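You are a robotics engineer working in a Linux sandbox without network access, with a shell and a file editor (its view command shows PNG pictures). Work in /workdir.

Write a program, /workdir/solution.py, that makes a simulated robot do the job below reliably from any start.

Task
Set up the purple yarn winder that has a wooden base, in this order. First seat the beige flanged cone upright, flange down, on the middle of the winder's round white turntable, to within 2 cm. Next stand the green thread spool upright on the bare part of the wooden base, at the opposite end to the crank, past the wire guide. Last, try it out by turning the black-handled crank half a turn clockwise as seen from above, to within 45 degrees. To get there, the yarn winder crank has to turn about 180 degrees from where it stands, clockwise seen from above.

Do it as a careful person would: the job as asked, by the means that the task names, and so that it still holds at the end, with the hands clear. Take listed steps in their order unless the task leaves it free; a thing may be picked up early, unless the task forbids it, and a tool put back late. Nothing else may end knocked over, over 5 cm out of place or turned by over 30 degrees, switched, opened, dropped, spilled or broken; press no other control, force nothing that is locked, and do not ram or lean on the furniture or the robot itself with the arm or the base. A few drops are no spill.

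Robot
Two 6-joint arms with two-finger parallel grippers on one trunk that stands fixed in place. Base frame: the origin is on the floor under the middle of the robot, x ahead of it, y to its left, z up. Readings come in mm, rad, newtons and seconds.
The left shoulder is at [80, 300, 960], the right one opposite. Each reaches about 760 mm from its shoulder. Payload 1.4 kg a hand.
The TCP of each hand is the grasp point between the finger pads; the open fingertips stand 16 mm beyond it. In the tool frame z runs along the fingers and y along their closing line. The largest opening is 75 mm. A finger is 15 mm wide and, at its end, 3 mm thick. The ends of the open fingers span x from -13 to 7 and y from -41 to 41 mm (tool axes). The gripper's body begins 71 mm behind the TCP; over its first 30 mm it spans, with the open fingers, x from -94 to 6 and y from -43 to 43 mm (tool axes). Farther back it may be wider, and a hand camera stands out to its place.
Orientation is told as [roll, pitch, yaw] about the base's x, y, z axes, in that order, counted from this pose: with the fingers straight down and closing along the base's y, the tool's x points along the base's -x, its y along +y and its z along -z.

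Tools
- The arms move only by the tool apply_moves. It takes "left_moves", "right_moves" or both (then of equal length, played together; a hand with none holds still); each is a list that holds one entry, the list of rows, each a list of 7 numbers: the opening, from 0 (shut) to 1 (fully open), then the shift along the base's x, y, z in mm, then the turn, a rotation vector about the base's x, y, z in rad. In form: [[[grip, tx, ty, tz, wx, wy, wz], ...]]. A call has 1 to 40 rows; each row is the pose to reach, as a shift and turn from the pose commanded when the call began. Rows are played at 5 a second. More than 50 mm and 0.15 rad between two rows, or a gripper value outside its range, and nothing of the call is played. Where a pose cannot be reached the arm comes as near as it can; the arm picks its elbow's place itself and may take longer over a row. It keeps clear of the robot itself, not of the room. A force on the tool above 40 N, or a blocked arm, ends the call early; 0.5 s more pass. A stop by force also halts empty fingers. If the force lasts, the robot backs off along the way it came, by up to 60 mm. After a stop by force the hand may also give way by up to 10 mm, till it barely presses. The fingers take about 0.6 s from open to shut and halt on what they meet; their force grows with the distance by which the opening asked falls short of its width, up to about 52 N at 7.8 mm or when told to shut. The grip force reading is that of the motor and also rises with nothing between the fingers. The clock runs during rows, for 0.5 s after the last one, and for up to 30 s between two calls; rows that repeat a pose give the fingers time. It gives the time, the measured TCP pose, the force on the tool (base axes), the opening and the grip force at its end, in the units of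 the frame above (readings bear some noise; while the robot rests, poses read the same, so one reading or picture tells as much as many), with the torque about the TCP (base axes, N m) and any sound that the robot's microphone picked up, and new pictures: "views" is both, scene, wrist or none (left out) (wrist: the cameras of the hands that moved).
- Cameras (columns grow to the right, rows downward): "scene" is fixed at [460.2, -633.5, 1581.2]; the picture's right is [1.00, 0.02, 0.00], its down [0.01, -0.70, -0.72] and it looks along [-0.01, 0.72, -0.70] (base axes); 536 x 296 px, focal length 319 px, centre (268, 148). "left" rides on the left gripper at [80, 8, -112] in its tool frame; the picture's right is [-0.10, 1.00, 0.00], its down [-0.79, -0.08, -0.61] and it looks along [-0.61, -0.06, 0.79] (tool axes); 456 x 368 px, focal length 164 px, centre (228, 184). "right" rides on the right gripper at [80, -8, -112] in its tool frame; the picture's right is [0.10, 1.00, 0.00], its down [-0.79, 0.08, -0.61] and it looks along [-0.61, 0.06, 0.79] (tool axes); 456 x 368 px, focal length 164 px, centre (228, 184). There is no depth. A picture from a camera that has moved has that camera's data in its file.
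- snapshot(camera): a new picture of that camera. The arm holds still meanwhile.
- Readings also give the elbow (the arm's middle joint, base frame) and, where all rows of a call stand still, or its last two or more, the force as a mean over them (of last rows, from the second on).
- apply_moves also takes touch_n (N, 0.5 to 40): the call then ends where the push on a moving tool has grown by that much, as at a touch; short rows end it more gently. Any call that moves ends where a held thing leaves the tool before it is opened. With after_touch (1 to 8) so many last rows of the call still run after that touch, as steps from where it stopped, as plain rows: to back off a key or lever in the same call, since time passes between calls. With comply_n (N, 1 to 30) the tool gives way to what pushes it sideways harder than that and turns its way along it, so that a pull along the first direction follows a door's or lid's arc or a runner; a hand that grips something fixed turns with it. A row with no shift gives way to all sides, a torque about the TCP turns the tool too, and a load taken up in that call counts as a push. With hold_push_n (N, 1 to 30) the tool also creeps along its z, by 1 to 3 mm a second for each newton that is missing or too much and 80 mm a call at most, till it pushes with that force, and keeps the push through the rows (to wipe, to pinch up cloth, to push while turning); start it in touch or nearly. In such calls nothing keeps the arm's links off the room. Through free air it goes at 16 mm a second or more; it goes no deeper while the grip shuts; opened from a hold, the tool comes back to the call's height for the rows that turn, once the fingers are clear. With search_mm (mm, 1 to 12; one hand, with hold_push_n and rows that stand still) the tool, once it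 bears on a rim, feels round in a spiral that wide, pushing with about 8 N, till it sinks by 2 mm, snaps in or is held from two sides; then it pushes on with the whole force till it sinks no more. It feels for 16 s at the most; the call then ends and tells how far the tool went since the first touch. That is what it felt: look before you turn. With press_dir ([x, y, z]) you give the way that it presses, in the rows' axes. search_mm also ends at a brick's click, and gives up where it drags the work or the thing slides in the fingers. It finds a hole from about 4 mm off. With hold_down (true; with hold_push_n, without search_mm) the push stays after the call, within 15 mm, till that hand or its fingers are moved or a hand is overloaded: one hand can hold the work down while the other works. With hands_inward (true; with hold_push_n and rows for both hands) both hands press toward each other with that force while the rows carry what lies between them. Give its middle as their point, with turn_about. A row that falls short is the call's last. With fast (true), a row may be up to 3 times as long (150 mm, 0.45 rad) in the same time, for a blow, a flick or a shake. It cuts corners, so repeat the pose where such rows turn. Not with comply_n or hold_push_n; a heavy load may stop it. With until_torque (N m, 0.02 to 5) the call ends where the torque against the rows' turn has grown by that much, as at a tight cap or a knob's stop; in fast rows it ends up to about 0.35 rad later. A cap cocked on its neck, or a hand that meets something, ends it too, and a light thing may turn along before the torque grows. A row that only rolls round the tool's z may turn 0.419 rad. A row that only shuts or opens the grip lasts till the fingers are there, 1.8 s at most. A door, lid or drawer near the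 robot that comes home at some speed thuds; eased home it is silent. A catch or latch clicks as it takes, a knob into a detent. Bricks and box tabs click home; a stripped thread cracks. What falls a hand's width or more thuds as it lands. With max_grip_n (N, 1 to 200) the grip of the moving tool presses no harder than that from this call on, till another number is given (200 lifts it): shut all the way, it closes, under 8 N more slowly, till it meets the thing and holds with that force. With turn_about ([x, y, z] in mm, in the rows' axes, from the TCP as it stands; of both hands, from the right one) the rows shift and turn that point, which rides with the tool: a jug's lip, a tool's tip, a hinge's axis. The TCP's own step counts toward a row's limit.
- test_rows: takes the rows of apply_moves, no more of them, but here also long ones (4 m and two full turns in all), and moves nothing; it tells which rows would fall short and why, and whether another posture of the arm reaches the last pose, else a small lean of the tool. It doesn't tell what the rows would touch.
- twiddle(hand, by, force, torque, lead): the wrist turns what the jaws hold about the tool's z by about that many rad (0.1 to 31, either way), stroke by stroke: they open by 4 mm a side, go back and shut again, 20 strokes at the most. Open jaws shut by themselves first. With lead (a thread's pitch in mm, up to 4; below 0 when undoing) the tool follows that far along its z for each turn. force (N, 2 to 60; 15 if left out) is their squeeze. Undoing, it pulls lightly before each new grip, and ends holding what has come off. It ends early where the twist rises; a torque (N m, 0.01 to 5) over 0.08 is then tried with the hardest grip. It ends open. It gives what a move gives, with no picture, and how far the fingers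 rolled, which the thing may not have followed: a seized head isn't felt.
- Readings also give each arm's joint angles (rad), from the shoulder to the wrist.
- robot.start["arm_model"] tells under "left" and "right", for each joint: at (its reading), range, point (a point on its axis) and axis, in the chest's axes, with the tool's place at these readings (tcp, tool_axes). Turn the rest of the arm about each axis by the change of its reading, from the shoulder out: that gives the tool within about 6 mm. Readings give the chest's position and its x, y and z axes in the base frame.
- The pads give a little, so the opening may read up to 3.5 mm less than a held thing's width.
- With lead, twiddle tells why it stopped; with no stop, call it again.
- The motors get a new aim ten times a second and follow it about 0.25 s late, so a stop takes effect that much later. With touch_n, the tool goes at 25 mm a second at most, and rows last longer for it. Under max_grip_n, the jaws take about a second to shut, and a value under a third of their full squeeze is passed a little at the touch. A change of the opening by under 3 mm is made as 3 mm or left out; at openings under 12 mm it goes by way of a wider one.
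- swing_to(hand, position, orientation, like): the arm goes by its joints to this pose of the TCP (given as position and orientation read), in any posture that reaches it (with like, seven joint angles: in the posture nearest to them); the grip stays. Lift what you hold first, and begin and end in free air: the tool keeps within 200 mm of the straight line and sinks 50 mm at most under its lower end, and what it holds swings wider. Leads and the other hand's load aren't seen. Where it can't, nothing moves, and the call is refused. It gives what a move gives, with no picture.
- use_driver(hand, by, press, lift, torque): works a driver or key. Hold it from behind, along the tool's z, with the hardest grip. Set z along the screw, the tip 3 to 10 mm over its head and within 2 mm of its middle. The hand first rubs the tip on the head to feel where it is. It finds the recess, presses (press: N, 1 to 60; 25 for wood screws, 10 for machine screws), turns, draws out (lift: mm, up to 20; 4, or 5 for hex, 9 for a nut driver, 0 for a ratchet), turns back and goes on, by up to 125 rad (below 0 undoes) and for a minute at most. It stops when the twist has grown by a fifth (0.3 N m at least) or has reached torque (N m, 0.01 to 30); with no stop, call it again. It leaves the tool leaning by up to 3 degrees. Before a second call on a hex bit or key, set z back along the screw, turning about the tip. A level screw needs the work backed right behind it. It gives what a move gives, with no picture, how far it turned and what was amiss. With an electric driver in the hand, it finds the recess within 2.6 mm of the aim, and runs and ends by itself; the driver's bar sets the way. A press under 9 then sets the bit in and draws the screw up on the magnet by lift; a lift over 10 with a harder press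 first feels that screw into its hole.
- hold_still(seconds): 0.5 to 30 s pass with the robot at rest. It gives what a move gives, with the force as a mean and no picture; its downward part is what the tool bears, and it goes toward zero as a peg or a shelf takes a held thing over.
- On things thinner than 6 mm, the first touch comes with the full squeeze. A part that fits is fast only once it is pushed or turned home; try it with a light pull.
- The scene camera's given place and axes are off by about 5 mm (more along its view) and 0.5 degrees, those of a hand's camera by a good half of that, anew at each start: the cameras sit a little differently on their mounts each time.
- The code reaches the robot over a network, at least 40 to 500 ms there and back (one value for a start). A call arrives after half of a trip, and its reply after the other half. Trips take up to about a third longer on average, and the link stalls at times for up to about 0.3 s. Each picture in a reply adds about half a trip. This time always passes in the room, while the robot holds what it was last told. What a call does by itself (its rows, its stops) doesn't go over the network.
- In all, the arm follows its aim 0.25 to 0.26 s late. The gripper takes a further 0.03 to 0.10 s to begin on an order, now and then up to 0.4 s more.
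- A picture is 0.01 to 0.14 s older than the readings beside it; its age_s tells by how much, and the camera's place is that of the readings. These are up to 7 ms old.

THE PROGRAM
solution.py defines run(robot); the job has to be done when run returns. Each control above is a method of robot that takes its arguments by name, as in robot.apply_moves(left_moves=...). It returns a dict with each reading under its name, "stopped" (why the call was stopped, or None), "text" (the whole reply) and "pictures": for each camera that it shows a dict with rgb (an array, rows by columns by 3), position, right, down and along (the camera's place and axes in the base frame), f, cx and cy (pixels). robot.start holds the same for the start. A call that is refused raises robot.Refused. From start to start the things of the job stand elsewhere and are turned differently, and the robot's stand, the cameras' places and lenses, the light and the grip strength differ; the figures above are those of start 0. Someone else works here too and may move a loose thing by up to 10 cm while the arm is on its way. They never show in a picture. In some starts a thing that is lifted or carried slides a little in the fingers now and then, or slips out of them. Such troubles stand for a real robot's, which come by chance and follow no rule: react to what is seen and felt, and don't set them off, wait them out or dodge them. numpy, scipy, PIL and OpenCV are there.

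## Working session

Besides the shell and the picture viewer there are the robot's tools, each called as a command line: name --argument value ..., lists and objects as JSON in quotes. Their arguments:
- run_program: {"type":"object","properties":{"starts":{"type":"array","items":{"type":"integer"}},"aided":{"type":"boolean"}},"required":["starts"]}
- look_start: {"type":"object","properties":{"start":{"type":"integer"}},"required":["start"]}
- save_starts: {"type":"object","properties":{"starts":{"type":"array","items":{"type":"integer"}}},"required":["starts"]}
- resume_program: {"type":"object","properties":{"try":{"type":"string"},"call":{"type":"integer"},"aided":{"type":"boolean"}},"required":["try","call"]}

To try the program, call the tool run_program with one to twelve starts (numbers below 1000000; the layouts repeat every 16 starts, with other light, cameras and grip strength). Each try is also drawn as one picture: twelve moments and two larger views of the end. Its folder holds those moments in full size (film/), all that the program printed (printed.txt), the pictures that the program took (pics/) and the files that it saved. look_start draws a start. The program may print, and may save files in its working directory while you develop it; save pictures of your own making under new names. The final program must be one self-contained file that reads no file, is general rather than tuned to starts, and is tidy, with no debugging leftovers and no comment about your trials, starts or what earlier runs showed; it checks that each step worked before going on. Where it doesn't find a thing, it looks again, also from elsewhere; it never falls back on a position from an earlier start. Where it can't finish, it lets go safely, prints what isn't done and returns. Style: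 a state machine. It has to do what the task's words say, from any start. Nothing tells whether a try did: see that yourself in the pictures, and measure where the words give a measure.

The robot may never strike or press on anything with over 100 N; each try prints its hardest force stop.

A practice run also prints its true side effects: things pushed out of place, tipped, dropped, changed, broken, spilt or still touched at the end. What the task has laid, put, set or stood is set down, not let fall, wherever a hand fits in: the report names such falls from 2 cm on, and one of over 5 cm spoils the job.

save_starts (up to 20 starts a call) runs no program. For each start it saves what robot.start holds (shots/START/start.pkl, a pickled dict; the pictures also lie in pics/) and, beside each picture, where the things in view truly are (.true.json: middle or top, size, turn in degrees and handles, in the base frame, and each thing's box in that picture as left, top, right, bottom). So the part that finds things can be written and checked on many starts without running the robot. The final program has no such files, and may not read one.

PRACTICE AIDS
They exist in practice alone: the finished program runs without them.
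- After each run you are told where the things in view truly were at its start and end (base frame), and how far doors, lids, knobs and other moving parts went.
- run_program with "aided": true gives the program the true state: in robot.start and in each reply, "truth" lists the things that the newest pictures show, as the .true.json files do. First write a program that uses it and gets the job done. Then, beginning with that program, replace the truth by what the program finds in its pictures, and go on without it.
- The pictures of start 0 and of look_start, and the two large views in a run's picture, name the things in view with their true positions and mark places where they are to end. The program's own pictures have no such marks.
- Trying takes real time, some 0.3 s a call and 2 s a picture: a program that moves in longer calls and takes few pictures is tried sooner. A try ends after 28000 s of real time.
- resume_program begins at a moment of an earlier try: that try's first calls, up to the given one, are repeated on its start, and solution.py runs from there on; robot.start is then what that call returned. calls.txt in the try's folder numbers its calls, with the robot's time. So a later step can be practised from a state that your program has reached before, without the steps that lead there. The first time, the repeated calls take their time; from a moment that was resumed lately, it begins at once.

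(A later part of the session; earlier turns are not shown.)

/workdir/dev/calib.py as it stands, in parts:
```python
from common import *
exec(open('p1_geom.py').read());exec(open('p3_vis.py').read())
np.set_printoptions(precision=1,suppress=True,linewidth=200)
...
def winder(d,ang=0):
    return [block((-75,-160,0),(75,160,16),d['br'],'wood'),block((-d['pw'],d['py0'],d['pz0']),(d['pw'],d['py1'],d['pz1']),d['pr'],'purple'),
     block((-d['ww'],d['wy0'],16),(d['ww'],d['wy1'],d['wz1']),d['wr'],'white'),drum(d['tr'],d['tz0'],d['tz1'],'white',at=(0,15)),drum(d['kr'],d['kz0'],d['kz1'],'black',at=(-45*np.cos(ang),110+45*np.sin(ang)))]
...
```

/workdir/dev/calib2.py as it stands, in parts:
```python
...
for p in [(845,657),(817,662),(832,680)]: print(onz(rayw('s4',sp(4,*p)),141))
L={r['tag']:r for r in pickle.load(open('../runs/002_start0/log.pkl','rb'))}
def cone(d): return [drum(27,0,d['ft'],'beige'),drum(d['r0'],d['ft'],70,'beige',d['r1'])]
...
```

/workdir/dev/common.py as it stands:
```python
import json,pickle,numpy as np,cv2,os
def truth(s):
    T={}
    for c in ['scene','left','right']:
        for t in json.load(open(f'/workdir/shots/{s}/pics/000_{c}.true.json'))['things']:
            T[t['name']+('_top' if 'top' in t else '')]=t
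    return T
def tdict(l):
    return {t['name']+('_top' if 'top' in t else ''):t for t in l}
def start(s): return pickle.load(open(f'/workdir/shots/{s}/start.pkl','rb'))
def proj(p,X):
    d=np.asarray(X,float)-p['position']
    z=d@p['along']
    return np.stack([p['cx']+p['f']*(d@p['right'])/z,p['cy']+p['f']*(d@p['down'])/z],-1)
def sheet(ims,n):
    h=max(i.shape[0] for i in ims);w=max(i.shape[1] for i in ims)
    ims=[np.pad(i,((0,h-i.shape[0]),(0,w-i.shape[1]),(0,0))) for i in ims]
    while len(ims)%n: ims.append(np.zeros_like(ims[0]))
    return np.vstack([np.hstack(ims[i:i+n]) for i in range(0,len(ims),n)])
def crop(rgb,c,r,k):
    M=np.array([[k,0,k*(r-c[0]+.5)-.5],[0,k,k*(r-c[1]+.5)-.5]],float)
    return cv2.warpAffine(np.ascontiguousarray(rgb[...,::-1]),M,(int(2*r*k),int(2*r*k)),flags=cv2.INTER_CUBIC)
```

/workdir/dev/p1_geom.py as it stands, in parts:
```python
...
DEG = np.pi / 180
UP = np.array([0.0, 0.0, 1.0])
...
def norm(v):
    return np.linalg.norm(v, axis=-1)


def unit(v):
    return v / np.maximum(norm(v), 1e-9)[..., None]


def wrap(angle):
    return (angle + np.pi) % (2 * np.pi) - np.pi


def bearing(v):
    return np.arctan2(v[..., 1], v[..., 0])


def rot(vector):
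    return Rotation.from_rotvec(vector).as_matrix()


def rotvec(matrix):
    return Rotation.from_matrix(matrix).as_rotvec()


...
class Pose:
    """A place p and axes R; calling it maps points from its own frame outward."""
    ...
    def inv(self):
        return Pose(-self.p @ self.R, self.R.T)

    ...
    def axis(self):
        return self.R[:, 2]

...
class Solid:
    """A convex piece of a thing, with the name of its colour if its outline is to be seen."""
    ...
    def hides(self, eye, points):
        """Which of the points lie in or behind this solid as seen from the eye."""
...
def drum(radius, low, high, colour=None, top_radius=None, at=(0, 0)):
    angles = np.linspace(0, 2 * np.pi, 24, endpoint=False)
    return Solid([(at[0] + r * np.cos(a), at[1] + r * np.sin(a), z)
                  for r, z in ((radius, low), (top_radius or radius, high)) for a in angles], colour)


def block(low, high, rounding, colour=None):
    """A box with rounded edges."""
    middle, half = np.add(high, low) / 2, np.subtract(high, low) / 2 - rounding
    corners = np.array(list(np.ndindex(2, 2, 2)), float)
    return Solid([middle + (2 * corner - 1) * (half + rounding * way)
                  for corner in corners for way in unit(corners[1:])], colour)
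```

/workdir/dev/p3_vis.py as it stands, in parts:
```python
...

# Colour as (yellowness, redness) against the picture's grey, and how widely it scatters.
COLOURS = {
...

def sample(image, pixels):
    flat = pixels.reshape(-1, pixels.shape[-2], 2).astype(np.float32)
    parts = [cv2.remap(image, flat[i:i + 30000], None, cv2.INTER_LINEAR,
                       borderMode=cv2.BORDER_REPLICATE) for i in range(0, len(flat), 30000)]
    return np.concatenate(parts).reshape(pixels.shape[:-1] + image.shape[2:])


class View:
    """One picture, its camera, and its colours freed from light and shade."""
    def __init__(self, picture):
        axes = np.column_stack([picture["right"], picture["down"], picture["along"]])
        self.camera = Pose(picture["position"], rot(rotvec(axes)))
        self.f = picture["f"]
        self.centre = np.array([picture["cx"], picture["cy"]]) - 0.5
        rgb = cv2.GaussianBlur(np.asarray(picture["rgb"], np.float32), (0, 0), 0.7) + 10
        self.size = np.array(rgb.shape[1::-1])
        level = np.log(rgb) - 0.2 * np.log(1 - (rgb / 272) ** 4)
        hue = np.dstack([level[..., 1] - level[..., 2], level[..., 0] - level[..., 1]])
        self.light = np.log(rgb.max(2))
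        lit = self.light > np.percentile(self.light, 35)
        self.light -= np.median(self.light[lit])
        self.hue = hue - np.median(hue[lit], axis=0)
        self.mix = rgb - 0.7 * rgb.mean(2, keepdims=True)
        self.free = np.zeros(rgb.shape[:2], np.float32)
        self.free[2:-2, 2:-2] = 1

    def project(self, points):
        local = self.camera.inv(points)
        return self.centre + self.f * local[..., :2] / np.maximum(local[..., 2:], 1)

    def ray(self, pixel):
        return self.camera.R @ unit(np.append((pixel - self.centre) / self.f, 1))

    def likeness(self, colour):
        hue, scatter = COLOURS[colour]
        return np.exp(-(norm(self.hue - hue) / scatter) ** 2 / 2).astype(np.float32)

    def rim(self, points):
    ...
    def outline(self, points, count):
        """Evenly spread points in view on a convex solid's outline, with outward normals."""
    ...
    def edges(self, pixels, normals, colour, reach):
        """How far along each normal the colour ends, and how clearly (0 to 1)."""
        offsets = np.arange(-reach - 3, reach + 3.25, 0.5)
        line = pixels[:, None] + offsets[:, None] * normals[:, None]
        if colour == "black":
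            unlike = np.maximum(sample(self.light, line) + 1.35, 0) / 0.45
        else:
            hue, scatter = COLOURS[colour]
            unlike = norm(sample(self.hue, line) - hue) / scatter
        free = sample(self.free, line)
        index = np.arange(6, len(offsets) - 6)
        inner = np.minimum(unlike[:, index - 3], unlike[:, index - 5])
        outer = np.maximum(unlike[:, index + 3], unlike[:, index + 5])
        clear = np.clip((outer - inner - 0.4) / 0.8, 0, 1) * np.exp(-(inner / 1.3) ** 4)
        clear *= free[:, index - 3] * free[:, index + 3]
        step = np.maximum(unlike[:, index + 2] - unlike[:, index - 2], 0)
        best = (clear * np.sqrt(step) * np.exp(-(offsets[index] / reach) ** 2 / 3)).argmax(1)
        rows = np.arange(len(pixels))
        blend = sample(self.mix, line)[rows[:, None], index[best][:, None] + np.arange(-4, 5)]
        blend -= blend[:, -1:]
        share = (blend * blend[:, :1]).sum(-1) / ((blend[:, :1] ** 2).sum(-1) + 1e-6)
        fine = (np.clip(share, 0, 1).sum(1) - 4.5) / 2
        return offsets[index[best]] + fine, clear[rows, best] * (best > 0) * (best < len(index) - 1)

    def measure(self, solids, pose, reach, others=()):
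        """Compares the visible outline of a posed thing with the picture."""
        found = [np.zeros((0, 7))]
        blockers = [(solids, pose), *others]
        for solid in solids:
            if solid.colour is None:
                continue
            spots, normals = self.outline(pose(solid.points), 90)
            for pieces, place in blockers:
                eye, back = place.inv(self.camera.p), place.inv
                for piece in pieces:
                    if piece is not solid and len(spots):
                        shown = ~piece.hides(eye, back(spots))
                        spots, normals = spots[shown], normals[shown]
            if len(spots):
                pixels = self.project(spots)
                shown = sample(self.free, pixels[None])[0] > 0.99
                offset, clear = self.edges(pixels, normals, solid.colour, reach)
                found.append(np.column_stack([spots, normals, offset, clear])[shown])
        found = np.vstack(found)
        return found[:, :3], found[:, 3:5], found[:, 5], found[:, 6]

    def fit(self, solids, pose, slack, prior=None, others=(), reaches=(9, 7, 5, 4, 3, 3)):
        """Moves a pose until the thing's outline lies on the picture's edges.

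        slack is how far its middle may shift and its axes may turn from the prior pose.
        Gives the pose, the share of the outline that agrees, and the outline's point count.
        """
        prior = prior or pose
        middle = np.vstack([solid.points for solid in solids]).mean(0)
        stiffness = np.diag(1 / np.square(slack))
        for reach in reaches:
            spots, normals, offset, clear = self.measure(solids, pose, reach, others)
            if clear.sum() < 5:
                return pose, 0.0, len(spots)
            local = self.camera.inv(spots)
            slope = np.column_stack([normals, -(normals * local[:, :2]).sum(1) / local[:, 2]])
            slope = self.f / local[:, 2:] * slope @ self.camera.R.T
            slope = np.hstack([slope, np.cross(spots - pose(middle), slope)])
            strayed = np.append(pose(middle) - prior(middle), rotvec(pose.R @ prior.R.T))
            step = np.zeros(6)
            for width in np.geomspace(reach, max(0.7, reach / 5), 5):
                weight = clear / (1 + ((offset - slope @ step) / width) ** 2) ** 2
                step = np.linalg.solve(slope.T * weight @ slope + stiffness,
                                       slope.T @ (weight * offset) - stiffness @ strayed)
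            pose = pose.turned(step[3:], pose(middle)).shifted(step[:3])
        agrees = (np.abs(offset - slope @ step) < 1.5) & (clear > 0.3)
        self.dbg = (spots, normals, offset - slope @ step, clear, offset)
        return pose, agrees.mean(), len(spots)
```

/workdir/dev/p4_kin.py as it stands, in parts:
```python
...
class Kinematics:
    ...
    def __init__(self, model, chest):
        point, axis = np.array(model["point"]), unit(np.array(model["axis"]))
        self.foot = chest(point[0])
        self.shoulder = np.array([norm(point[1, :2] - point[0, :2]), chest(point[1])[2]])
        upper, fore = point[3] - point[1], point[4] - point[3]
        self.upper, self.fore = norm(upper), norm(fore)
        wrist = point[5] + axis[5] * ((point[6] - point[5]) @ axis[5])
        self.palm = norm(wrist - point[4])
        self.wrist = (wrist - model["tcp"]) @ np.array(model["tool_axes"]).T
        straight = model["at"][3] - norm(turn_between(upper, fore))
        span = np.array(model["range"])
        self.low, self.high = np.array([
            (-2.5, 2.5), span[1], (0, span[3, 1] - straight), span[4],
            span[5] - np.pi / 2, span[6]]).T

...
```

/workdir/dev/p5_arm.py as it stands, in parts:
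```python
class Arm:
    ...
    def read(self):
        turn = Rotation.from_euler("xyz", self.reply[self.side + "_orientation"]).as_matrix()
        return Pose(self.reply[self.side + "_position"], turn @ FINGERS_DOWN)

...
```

```bash
cd /workdir/dev && cat > z.py <<'E'
from common import *
import glob
o=pickle.load(open(sorted(glob.glob('../runs/*start12'))[-1]+'/log.pkl','rb'))
ims=[]
for s in o:
    L=o[s][0]
    for j in range(6):
        im=np.full((260,600,3),255,np.uint8)
        for g in range(-3,4): cv2.line(im,(0,130-g*40),(600,130-g*40),(220,220,220))
        for c,col in((j,(255,0,0)),(j+6,(0,0,255))):
            P=np.c_[np.arange(len(L))*9+5,130-L[:,c]*40].astype(np.int32);cv2.polylines(im,[P],False,col)
            for p in P: cv2.circle(im,tuple(map(int,p)),2,col,-1)
        cv2.putText(im,f'{s} {j}',(5,15),0,.5,(0,0,0));ims.append(im)
cv2.imwrite('v.png',sheet(ims,3))
E
python3 z.py
```

```text
(no output)
```

View /workdir/dev/v.png

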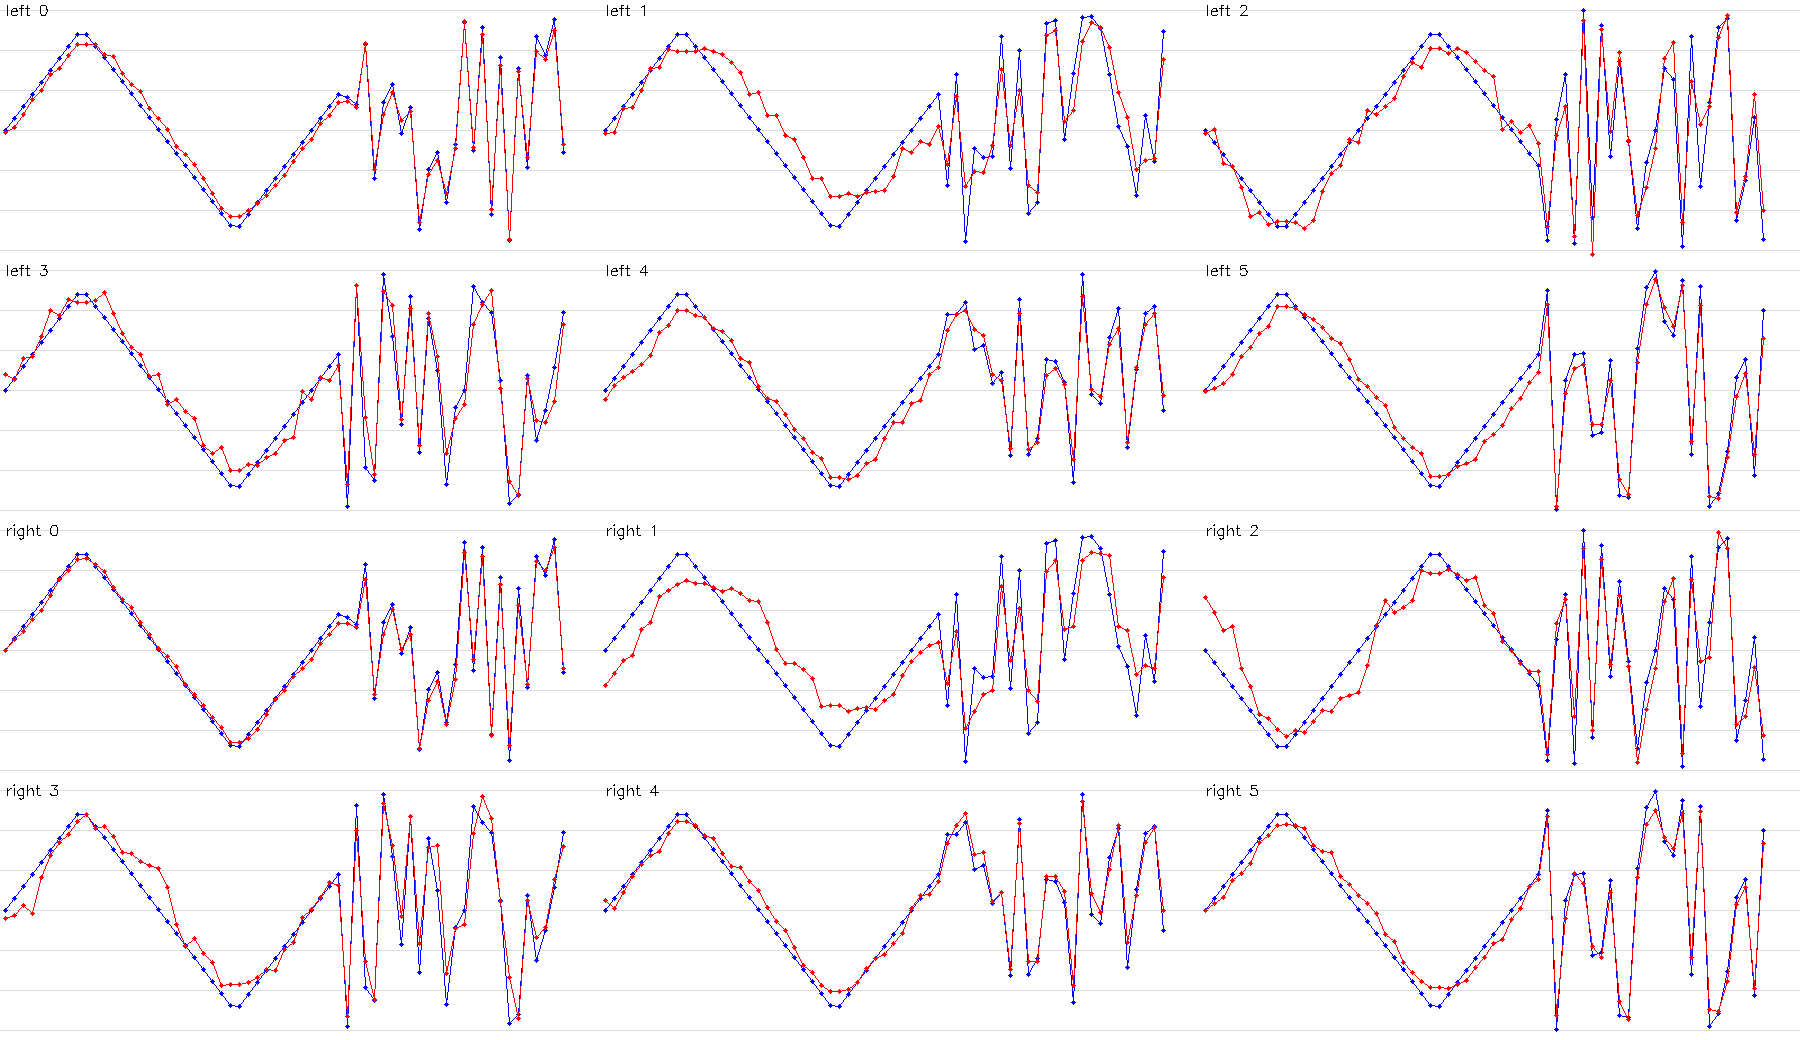

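```bash
cd /workdir/dev && cat > p2_shapes.py <<'E'
# ---------------------------------------------------------------- shapes

# The winder's frame lies on the counter under the middle of its base, y toward the crank.
BASE_BOX = ((-75, -160, 0), (75, 160, 16))
BODY_BOX = ((-41, -21, 0), (41, 141, 60))
TURNTABLE_BOX = ((-30, -15, 0), (30, 45, 68))
COUNTER_BOX = ((-3000, -3000, -900), (3000, 3000, 0))
BOXES = np.array([COUNTER_BOX, BASE_BOX, BODY_BOX, TURNTABLE_BOX], float)
TURNTABLE = np.array([0.0, 15, 68])
BARE_END = np.array([0.0, -114, 16])
CRANK_HUB = np.array([0.0, 110, 0])
CRANK_LENGTH = 45
WINDER = [
    block(*BASE_BOX, 4, "wood"),
    block((-40.5, -20, 16), (40.5, 141, 36), 6.5, "white"),
    block((-39.5, -19.5, 37), (39.5, 139.5, 59.5), 11, "purple"),
    drum(33, 63.5, 68.5, "white", at=TURNTABLE),
]
KNOB = [drum(7.7, 80.5, 109.5, "dark")]

# Slender obstacles are rows of balls: x, y, z, radius.
WIRE_BALLS = np.array([(-50, -60, z, 4) for z in range(24, 133, 12)]
                      + [(-45, -53, 138, 6), (-33, -50, 139, 6), (-37, -37, 139, 6)], float)
KNOB_BALLS = np.array([(0, 0, 86, 9), (0, 0, 102, 10)], float)

FULL_OPENING = 75
PAD = np.array([-3.0, 0, 1])  # the middle of the finger pads, in the tool's frame


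def knob_place(angle):
    """The knob in the winder's frame; the angle counts clockwise as seen from above."""
    return Pose(CRANK_HUB + CRANK_LENGTH * np.array([-np.cos(angle), np.sin(angle), 0]))


class Item:
    """A loose round thing. Its frame has z along its axis, from the middle of its foot."""

    def __init__(self, name, solids, bands, grip_height, width, goal, tolerance):
        self.name, self.solids, self.bands = name, solids, np.array(bands, float)
        self.grip_height, self.width, self.goal, self.tolerance = grip_height, width, goal, tolerance
        self.points = np.vstack([solid.points for solid in solids])
        self.foot, _, self.height = self.points.max(0)
        spine = [(0, 0, z, width / 2 + 2) for z in np.linspace(10, self.height - 10, 5)]
        self.balls = np.array(spine + [(*point, 3) for point in solids[0].points[:24:3]])
        self.pose = None


def make_items():
    cone = [drum(27, 0, 3.5, "beige"), drum(15, 3.5, 70, "beige", top_radius=12)]
    spool = [drum(13.5, 0, 4, "white"), drum(12.6, 4, 52, "green"), drum(13.5, 52, 56, "white")]
    return (Item("cone", cone, [(2, 27), (22, 19), (42, 13), (62, 12)], 50, 26, TURNTABLE, 12),
            Item("spool", spool, [(10, 12), (22, 12), (34, 12)], 40, 26, BARE_END, 28))


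def fingers(width, sections, colour=None):
    """Both fingers in the tool's frame, from sections: z, least x, greatest x, thickness."""
    return [Solid([(x, side * (width / 2 + y), z) for z, back, front, thick in sections
                   for x in (back, front) for y in (0, thick)], colour) for side in (1, -1)]


def fingertips(width):
    return (fingers(width, [(16, -10, 6.5, 2.5), (-8, -22, 6.5, 11)], "dark")
            + fingers(width - 8, [(-2, -22, 9, 18), (-60, -90, 9, 40)]))


class Hand:
    """The room that a hand takes up, with its camera and with what it holds."""

    def __init__(self, width, eye, item=None, hold=None):
        self.seen = fingers(width, [(16, -12, 7, 3), (-55, -45, 7, 28), (-71, -92, 7, 28)])
        self.seen.append(Solid(corners((-94, -45, -100), (7, 45, -62))))
        self.seen.append(Solid(corners((-140, -35, -260), (-12, 35, -100))))
        lens = eye + [4, 0, -6]
        self.solids = self.seen + [Solid(np.vstack([corners(lens - 11, lens + 11),
                                                    corners((-20, -6, -140), (-10, 6, -125))]))]
        tips = np.vstack([finger.points for finger in self.seen[:2]])
        self.balls = np.array([(*lens, 15)] + [(*point, 0) for point in tips[tips[:, 0] > -20]])
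        if item:
            self.solids += [Solid(hold(solid.points[::3] * [1.05, 1.05, 1])) for solid in item.solids]
            self.balls = np.vstack([self.balls, placed(item.balls, hold)])


def placed(balls, pose):
    return np.column_stack([pose(balls[:, :3]), balls[:, 3]])


E
python3 - <<'E'
import re
s=open('p1_geom.py').read()
i=s.index('def block(')
s=s[:i]+'''def corners(low, high):
    return np.where(list(np.ndindex(2, 2, 2)), high, low).astype(float)


def block(low, high, rounding, colour=None):
    """A box with rounded edges."""
    middle, half = np.add(high, low) / 2, np.subtract(high, low) / 2 - rounding
    return Solid([middle + corner * (half + rounding * way)
                  for corner in corners(-1, 1) for way in unit(corners(0, 1)[1:])], colour)


'''
open('p1_geom.py','w').write(s)
s=open('p4_kin.py').read()
s=s.replace("(0, span[3, 1] - straight), span[4],","(0, span[3, 1] - straight), span[4] + straight,")
open('p4_kin.py','w').write(s)
s=open('p3_vis.py').read()
s=s.replace('''        if colour == "black":
            unlike = np.maximum(sample(self.light, line) + 1.35, 0) / 0.45
''','''        if colour == "dark":
            light = sample(self.light, line)
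            unlike = np.maximum(light - np.clip(light.min(1, keepdims=True) + 0.2, -1.4, -0.5), 0) / 0.35
''')
i=s.index('    def measure(');j=s.index('    def fit(')
s=s[:i]+'''    def cover(self, solids, pose):
        """Leaves out of account the part of the picture that these solids fill."""
        for solid in solids:
            pixels = self.project(pose(solid.points)).clip(-9000, 9000).round().astype(np.int32)
            cv2.fillConvexPoly(self.free, cv2.convexHull(pixels), 0)
            cv2.polylines(self.free, [cv2.convexHull(pixels)], True, 0, 2)

    def measure(self, solids, pose, reach, others=()):
        """Compares the visible outline of a posed thing with the picture.

        Gives outline points, their normals, the offsets to the edges found, and their clearness.
        """
        found = [np.zeros((0, 7))]
        pieces = [(piece, place.inv) for thing, place in [(solids, pose), *others] for piece in thing]
        for solid in solids:
            spots, normals = self.outline(pose(solid.points), 90) if solid.colour else ([], [])
            if not len(spots):
                continue
            pixels = self.project(spots)
            shown = sample(self.free, pixels[None])[0] > 0.99
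            stands_out = np.full(len(spots), solid.colour != "white")
            beyond = self.camera.p + 3000 * self.ray(pixels + 1.5 * normals)
            for piece, back in pieces:
                if piece is not solid:
                    shown &= ~piece.hides(back(self.camera.p), back(spots))
                    beside = piece.hides(back(self.camera.p), back(beyond))
                    if piece.colour in (solid.colour, None):
                        shown &= ~beside
                    stands_out |= beside
            offset, clear = self.edges(pixels, normals, solid.colour, reach)
            found.append(np.column_stack([spots, normals, offset, clear])[shown & stands_out])
        found = np.vstack(found)
        return found[:, :3], found[:, 3:5], found[:, 5], found[:, 6]

'''+s[j:]
s=s.replace('''    def ray(self, pixel):
        return self.camera.R @ unit(np.append((pixel - self.centre) / self.f, 1))''','''    def ray(self, pixels):
        return unit(np.insert((pixels - self.centre) / self.f, 2, 1, axis=-1)) @ self.camera.R.T''')
s=s.replace('''        Gives the pose, the share of the outline that agrees, and the outline's point count.''','''        Gives the pose and the share of the visible outline that agrees with it.''')
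s=s.replace("return pose, 0.0, len(spots)","return pose, 0.0").replace("return pose, agrees.mean(), len(spots)","return pose, agrees.sum() / (len(spots) + 3)")
s+='''def peaks(scores, places, count, apart):
    """Indices of the best scores whose places lie apart."""
    scores, found = scores.copy(), []
    while len(found) < count and len(scores) and scores.max() > 0.2:
        found.append(scores.argmax())
        scores[norm(places - places[found[-1]]) < apart] = 0
    return found


def grid(*ranges):
    return np.stack(np.meshgrid(*ranges, indexing="ij"), -1).reshape(-1, len(ranges)).astype(float)


def winder_scores(view, p, R):
    """How well the picture's colours match the winder at each of many poses."""
    def mean(colour, points):
        pixels = view.project(p[:, None] + points @ np.swapaxes(R, -1, -2))
        free = sample(view.free, pixels)
        return (sample(view.likeness(colour), pixels) * free).sum(1) / (free.sum(1) + 0.3 * len(points))

    wood = np.vstack([grid([-60, 0, 60], [-145, -110, -75], [16]), grid([-62, 62], [-30, 60, 145], [16])])
    around = np.vstack([grid([-95, 95], [-140, -70, 0, 70], [8]), grid([-50, 0, 50], [-182], [8])])
    purple = np.vstack([grid([-25, 0, 25], [62, 85, 128], [58]), grid([-34, 34], [-12, 45, 90], [50])])
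    return (mean("wood", wood) - mean("wood", around) + mean("purple", purple)
            - mean("purple", TURNTABLE + grid([-14, 14], [-14, 14], [0])) / 2)


def find_winder(view):
    """Searches a whole picture for the winder, from its purple patches."""
    _, _, stats, middles = cv2.connectedComponentsWithStats(
        (view.likeness("purple") * view.free > 0.6).astype(np.uint8))
    best, best_share = None, 0.55
    for patch in 1 + np.argsort(-stats[1:, cv2.CC_STAT_AREA])[:4]:
        distance = view.f * np.sqrt(7500 / stats[patch, cv2.CC_STAT_AREA])
        tries = grid(distance * np.geomspace(0.5, 1.5, 16), np.arange(0, 360, 6) * DEG, [30, 55, 80, 105])
        R = rot(tries[:, 1:2] * UP)
        p = view.camera.p + tries[:, :1] * view.ray(middles[patch]) - 50 * UP - tries[:, 2:] * R[:, :, 1]
        for k in peaks(winder_scores(view, p, R) - 0.4, p, 2, 40):
            pose, share = view.fit(WINDER, Pose(p[k], R[k]), [200] * 3 + [1e-4, 1e-4, 1],
                                   reaches=(12, 9, 7, 5, 4, 3, 3))
            if share > best_share:
                best, best_share = pose, share
    return best


def track_winder(view, guess, others):
    """Finds the winder near a guessed pose in a hand camera's picture."""
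    slack = [15] * 3 + [3 * DEG] * 3
    if len(view.measure(WINDER, guess, 3, others)[0]) < 70:
        return None
    pose, share = view.fit(WINDER, guess, slack, others=others)
    if share < 0.75:
        swings = rot(grid(*[np.arange(-12, 12.5) * DEG] * 2, np.array([-4, 0, 4]) * DEG) @ view.camera.R.T)
        p, R = view.camera.p + swings @ (guess.p - view.camera.p), swings @ guess.R
        k = winder_scores(view, p, R).argmax()
        again = view.fit(WINDER, Pose(p[k], R[k]), slack, guess, others, (16, 14, 12, 9, 7, 5, 4, 3, 3))
        pose, share = max((pose, share), again, key=lambda fit: fit[1])
    return pose if share > 0.6 else None


def item_scores(view, item, p, axis):
    """How well the item's colour fills its outline, and ends there, at each of many poses."""
    heights, radii = item.bands.T
    spine = p[:, None] + heights[:, None] * axis[:, None]
    sight = spine - view.camera.p
    across = unit(np.cross(axis[:, None], sight))
    inner = 0.55 * radii[:, None] * across
    outer = (radii + 3 + 2 * norm(sight) / view.f)[..., None] * across
    like = view.likeness(item.solids[1].colour) * view.free
    inside = sample(like, view.project(np.hstack([spine, spine + inner, spine - inner])))
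    outside = sample(like, view.project(np.hstack([spine + outer, spine - outer])))
    return inside.mean(1) - outside.mean(1)


def best_item_fit(view, item, p, R, slack, others, tries=4):
    """Fits the item from the likeliest of many poses; gives the best pose and its share."""
    scores = item_scores(view, item, p, R[:, :, 2])
    best, best_merit = (None, 0.0), 0.0
    for k in peaks(scores, np.hstack([p, 30 * R[:, :, 2]]), tries, 25):
        pose, share = view.fit(item.solids, Pose(p[k], R[k]), slack, others=others,
                               reaches=np.clip([10, 7, 5, 4, 3], 3, 4 + 6 * view.f // norm(p[k] - view.camera.p)))
        merit = share + item_scores(view, item, pose.p[None], pose.axis[None])[0] / 2
        if merit > best_merit and abs(pose.p[2] - p[k, 2]) < 3 * slack[2] + 3:
            best, best_merit = (pose, share), merit
    return best


def crank_angle(view, winder, others, angles):
    """The likeliest of these crank angles, refined, and the knob's pose; None if not seen."""
    def agreement(angle):
        spots, _, offset, clear = view.measure(KNOB, winder @ knob_place(angle), 5, others)
        return (clear / (1 + (offset / 2) ** 2)).sum() / (len(spots) + 5)

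    guess = winder @ knob_place(max(angles, key=agreement))
    knob, share = view.fit(KNOB, guess, [4, 4, 2, 1e-3, 1e-3, 1e-3], others=others, reaches=(5, 4, 3))
    if share < 0.5:
        return None, None
    return wrap(np.pi - bearing(winder.inv(knob.p) - CRANK_HUB)), knob


'''
open('p3_vis.py','w').write(s)
E
cat > lib.py <<'E'
from common import *
import glob
for f in sorted(glob.glob('/workdir/dev/p[0-9]_*.py')): exec(compile(open(f).read(),f,'exec'))
np.set_printoptions(precision=1,suppress=True,linewidth=200)
def wpose(T):
    a=np.array(T["yarn winder's yarn stand_top"]['top']);b=np.array(T['yarn winder crank']['pivot']);c=np.array(T['yarn winder spindle_top']['top'])
    yaw=bearing(b-a)-np.pi/2;R=rot(UP*yaw);p=(a+b+c-R[:,1]*15)/3;p[2]=a[2]-16
    return Pose(p,R)
def tool(r,h): return Pose(r[h+'_position'],Rotation.from_euler('xyz',r[h+'_orientation']).as_matrix()@np.diag([-1.,1,-1]))
def draw(v,im,k=2):
    s,n,res,cl,off=v.dbg
    for px,r,c in zip(v.project(s),res,cl):
        cv2.circle(im,tuple(int(x) for x in ((px+.5)*k)),1,(0,255,0) if abs(r)<1.5 and c>.3 else (0,0,255),-1)
    return im
def big(pic,k=2): return cv2.resize(np.ascontiguousarray(pic['rgb'][...,::-1]),None,fx=k,fy=k,interpolation=cv2.INTER_CUBIC)
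E
cat > z.py <<'E'
from lib import *
import time
for s in range(16):
    T=truth(s);v=View(start(s)['pictures']['scene']);t=time.time();W=find_winder(v);Wt=wpose(T)
    o=[s,W.p-Wt.p,round(rotvec(W.R@Wt.R.T)[2]/DEG,1)]
    for it,n in zip(make_items(),('yarn cone','thread spool')):
        p=W(grid(np.arange(-200,400,6),np.arange(-750,600,6),[0]));R=np.broadcast_to(np.eye(3),(len(p),3,3))
        P,sh=best_item_fit(v,it,p,R,[10,10,1,1e-3,1e-3,1e-3],[(WINDER,W)])
        tr=Wt.inv(T[n]['centre'])[:2]
        far=norm(p-P.p)>50;P2,sh2=best_item_fit(v,it,p[far],R[far],[10,10,1,1e-3,1e-3,1e-3],[(WINDER,W)])
        sc=lambda P:0 if P is None else round(float(item_scores(v,it,P.p[None],P.axis[None])[0]),2)
        o+=['|',tr.round(),W.inv(P.p)[:2]-tr,round(sh,2),sc(P),'2nd',round(sh2,2),sc(P2)]
    a,_=crank_angle(v,W,[],np.arange(0,360,6)*DEG)
    print(*o,a if a is None else round(a/DEG),round(time.time()-t,1))
E
python3 z.py
```

```text
0 [-3.1  8.3 -4.6] 0.1 | [ -37. -358.] [-1.2 -3.2] 0.94 0.73 2nd 0.68 0.39 | [   5. -258.] [-0.6  0.1] 0.74 0.62 2nd 0.0 0 -3 0.6
1 [8.  1.3 1.3] -0.4 | [ -42. -340.] [ 0.6 -1.8] 0.94 0.78 2nd 0.44 0.12 | [ 111. -404.] [1.8 2.3] 0.77 0.8 2nd 0.45 0.63 1 0.7
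2 [-4.3 -7.  -7.9] 0.1 | [-111. -260.] [ 0.8 -1.9] 0.88 0.71 2nd 0.52 0.35 | [  25. -249.] [ 0.2 -0. ] 0.55 0.04 2nd 0.0 0 0 0.5
3 [ -6.2   7.3 -18.8] 0.4 | [  17. -209.] [-0.3  0.1] 0.91 0.7 2nd 0.73 0.6 | [  19. -382.] [1.  0.1] 0.72 0.51 2nd 0.0 0 1 0.6
4 [ 2.8  6.5 -1.9] 0.3 | [ -51. -385.] [103.4 520. ] 0.67 0.65 2nd 0.74 0.6 | [ 131. -338.] [ 2.3 -0.8] 0.73 0.66 2nd 0.68 0.65 1 0.8
5 [-4.6  7.5  1. ] 0.3 | [ -80. -387.] [-0.7 -2.6] 0.7 0.65 2nd 0.55 0.6 | [  -2. -413.] [-1.2 -1.5] 0.71 0.6 2nd 0.0 0 1 0.6
6 [-12.6  -0.7   1.2] 0.3 | [ -63. -337.] [-0.2 -0.1] 0.93 0.61 2nd 0.5 0.17 | [  44. -299.] [0.8 0.4] 0.76 0.63 2nd 0.0 0 1 0.5
7 [-2.7 -0.   3.4] 0.1 | [ -75. -393.] [130.5 464.4] 0.54 0.53 2nd 0.64 0.31 | [  -5. -285.] [-0.5  0.7] 0.78 0.65 2nd 0.0 0 5 0.6
8 [-9.1  2.5  1.2] 0.2 | [ -49. -340.] [ 1.7 -0.9] 0.95 0.83 2nd 0.5 0.45 | [  49. -281.] [1.1 0.6] 0.81 0.7 2nd 0.0 0 0 0.6
9 [-13.    9.9  -6.7] 0.2 | [ -53. -249.] [ 0.7 -1.5] 0.95 0.78 2nd 0.67 0.27 | [  11. -369.] [-0.5 -0.9] 0.62 0.16 2nd 0.0 0 0 0.6
10 [0.5 8.6 4. ] -0.1 | [ -97. -231.] [ 0.8 -2.5] 0.88 0.81 2nd 0.76 0.37 | [ 104. -372.] [ 1.3 -0.7] 0.77 0.55 2nd 0.0 0 0 0.6
11 [ 4.  -0.7 -3.5] -0.0 | [ -82. -380.] [ 3.1 -0.7] 0.95 0.77 2nd 0.44 0.41 | [  29. -200.] [ 0.8 -1.7] 0.76 0.72 2nd 0.43 0.32 1 0.7
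12 [-0.4  0.2 -2.9] -0.4 | [  93. -230.] [ 0.7 -0.8] 0.93 0.76 2nd 0.55 0.26 | [  -3. -401.] [ 2.5 -0. ] 0.73 0.4 2nd 0.0 0 0 0.6
13 [-15.3   1.1  -9.2] -0.2 | [ -60. -282.] [1.  2.1] 0.89 0.82 2nd 0.53 0.27 | [  38. -304.] [-0.2 -1.4] 0.81 0.86 2nd 0.5 0.31 0 0.6
14 [-6.4  1.3 -2.7] -0.1 | [-104. -298.] [ 1.3 -1.1] 0.96 0.85 2nd 0.41 0.32 | [  44. -218.] [0.4 0.3] 0.79 0.61 2nd 0.0 0 3 0.5
15 [ 1.2  5.7 -6.6] -0.1 | [   4. -223.] [ 0.8 -4.1] 0.9 0.6 2nd 0.21 0.21 | [  72. -431.] [ 3.6 -6.2] 0.76 0.81 2nd 0.46 0.54 1 0.7
```

```bash
cd /workdir/dev && python3 - <<'E'
s=open('p3_vis.py').read()
i=s.index('# Colour as');j=s.index('def sample(')
s=s[:i]+'''# Hues are (yellowness, redness) against the picture's grey: palest, fullest, and the scatter.
COLOURS = {
    "wood": ((0.26, 0.17), (0.38, 0.24), 0.08),
    "purple": ((-0.38, 0.13), (-0.65, 0.22), 0.16),
    "white": ((-0.02, 0.0), (0.08, 0.05), 0.11),
    "beige": ((0.18, 0.06), (0.28, 0.10), 0.055),
    "green": ((0.25, -0.28), (0.50, -0.70), 0.16),
}


def unlikeness(hues, colour):
    pale, full, scatter = COLOURS[colour]
    span = np.subtract(full, pale)
    part = np.clip((hues - pale) @ span / (span @ span), 0, 1)
    return norm(hues - pale - part[..., None] * span) / scatter


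'''+s[j:]
s=s.replace('''        hue, scatter = COLOURS[colour]
        return np.exp(-(norm(self.hue - hue) / scatter) ** 2 / 2).astype(np.float32)
''','''        if colour not in self.maps:
            like = np.exp(-unlikeness(self.hue, colour) ** 2 / 2).astype(np.float32)
            self.maps[colour] = cv2.morphologyEx(like, cv2.MORPH_OPEN, np.ones((3, 3)))
        return self.maps[colour]
''').replace('''            hue, scatter = COLOURS[colour]
            unlike = norm(sample(self.hue, line) - hue) / scatter
''','''            unlike = unlikeness(sample(self.hue, line), colour)
''').replace("        self.free[2:-2, 2:-2] = 1\n","        self.free[2:-2, 2:-2] = 1\n        self.maps = {}\n")
open('p3_vis.py','w').write(s)
s=open('z.py').read()
s=s.replace("for s in range(16):","ims=[]\nfor s in range(16):").replace("        tr=Wt","        v.fit(it.solids,P,[1e-3]*6,others=[(WINDER,W)],reaches=(3,));ims.append(crop(draw(v,big(start(s)['pictures']['scene'],5),5)[...,::-1],v.project(P([0,0,30]))*5,110,1))\n        tr=Wt")
s+="cv2.imwrite('v.png',sheet(ims,8))\n"
open('z.py','w').write(s)
E
python3 z.py | cut -d'|' -f2-
```

```text
 [ -37. -358.] [-1.1 -1.7] 0.94 0.85 2nd 0.67 0.37 | [   5. -258.] [-0.6  0.7] 0.81 0.66 2nd 0.0 0 0 0.5
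 [ -42. -340.] [ 0.4 -0.8] 0.95 0.83 2nd 0.17 0.21 | [ 111. -404.] [0.7 2.4] 0.81 0.86 2nd 0.45 0.63 0 0.5
 [-111. -260.] [ 1.1 -1.5] 0.91 0.74 2nd 0.75 0.14 | [  25. -249.] [ 0.7 -0.1] 0.65 0.11 2nd 0.0 0 0 0.4
 [  17. -209.] [-0.1 -0.2] 0.83 0.81 2nd 0.73 0.36 | [  19. -382.] [1.3 0.2] 0.77 0.55 2nd 0.0 0 1 0.5
 [ -51. -385.] [1.4 3.1] 0.74 0.77 2nd 0.68 0.59 | [ 131. -338.] [1.2 1.4] 0.78 0.78 2nd 0.68 0.75 1 0.6
 [ -80. -387.] [-0.4 -2.3] 0.62 0.66 2nd 0.57 0.34 | [  -2. -413.] [-1.4 -0.7] 0.8 0.63 2nd 0.0 0 1 0.5
 [ -63. -337.] [-0.3  0.5] 0.9 0.55 2nd 0.36 0.29 | [  44. -299.] [0.4 1. ] 0.78 0.67 2nd 0.0 0 0 0.4
 [ -75. -393.] [ 0.3 -2.7] 0.56 0.58 2nd 0.58 0.35 | [  -5. -285.] [-0.2  0.6] 0.81 0.73 2nd 0.0 0 5 0.6
 [ -49. -340.] [ 1.4 -0.4] 0.96 0.85 2nd 0.48 0.41 | [  49. -281.] [0.8 0.5] 0.8 0.82 2nd 0.0 0 0 0.6
 [ -53. -249.] [ 1.2 -0.4] 0.94 0.89 2nd 0.64 0.21 | [  11. -369.] [0.5 0.1] 0.68 0.31 2nd 0.0 0 0 0.5
 [ -97. -231.] [ 0.9 -1.5] 0.9 0.92 2nd 0.65 0.2 | [ 104. -372.] [ 0.9 -0.4] 0.79 0.61 2nd 0.0 0 0 0.5
 [ -82. -380.] [0.6 0.5] 0.94 0.81 2nd 0.35 0.65 | [  29. -200.] [-0.6 -1.6] 0.82 0.77 2nd 0.42 0.43 1 0.5
 [  93. -230.] [ 0.6 -0.1] 0.94 0.87 2nd 0.65 0.24 | [  -3. -401.] [ 2.1 -0.1] 0.76 0.49 2nd 0.0 0 -1 0.5
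 [ -60. -282.] [0.8 1.9] 0.92 0.88 2nd 0.22 0.24 | [  38. -304.] [ 0.1 -0.3] 0.86 0.89 2nd 0.48 0.43 0 0.6
 [-104. -298.] [ 1.  -0.4] 0.96 0.93 2nd 0.49 0.25 | [  44. -218.] [0.1 0.3] 0.83 0.71 2nd 0.0 0 3 0.4
 [   4. -223.] [-1.2 -3.8] 0.79 0.58 2nd 0.15 0.32 | [  72. -431.] [ 2.1 -3.4] 0.81 0.88 2nd 0.46 0.5 0 0.5
```

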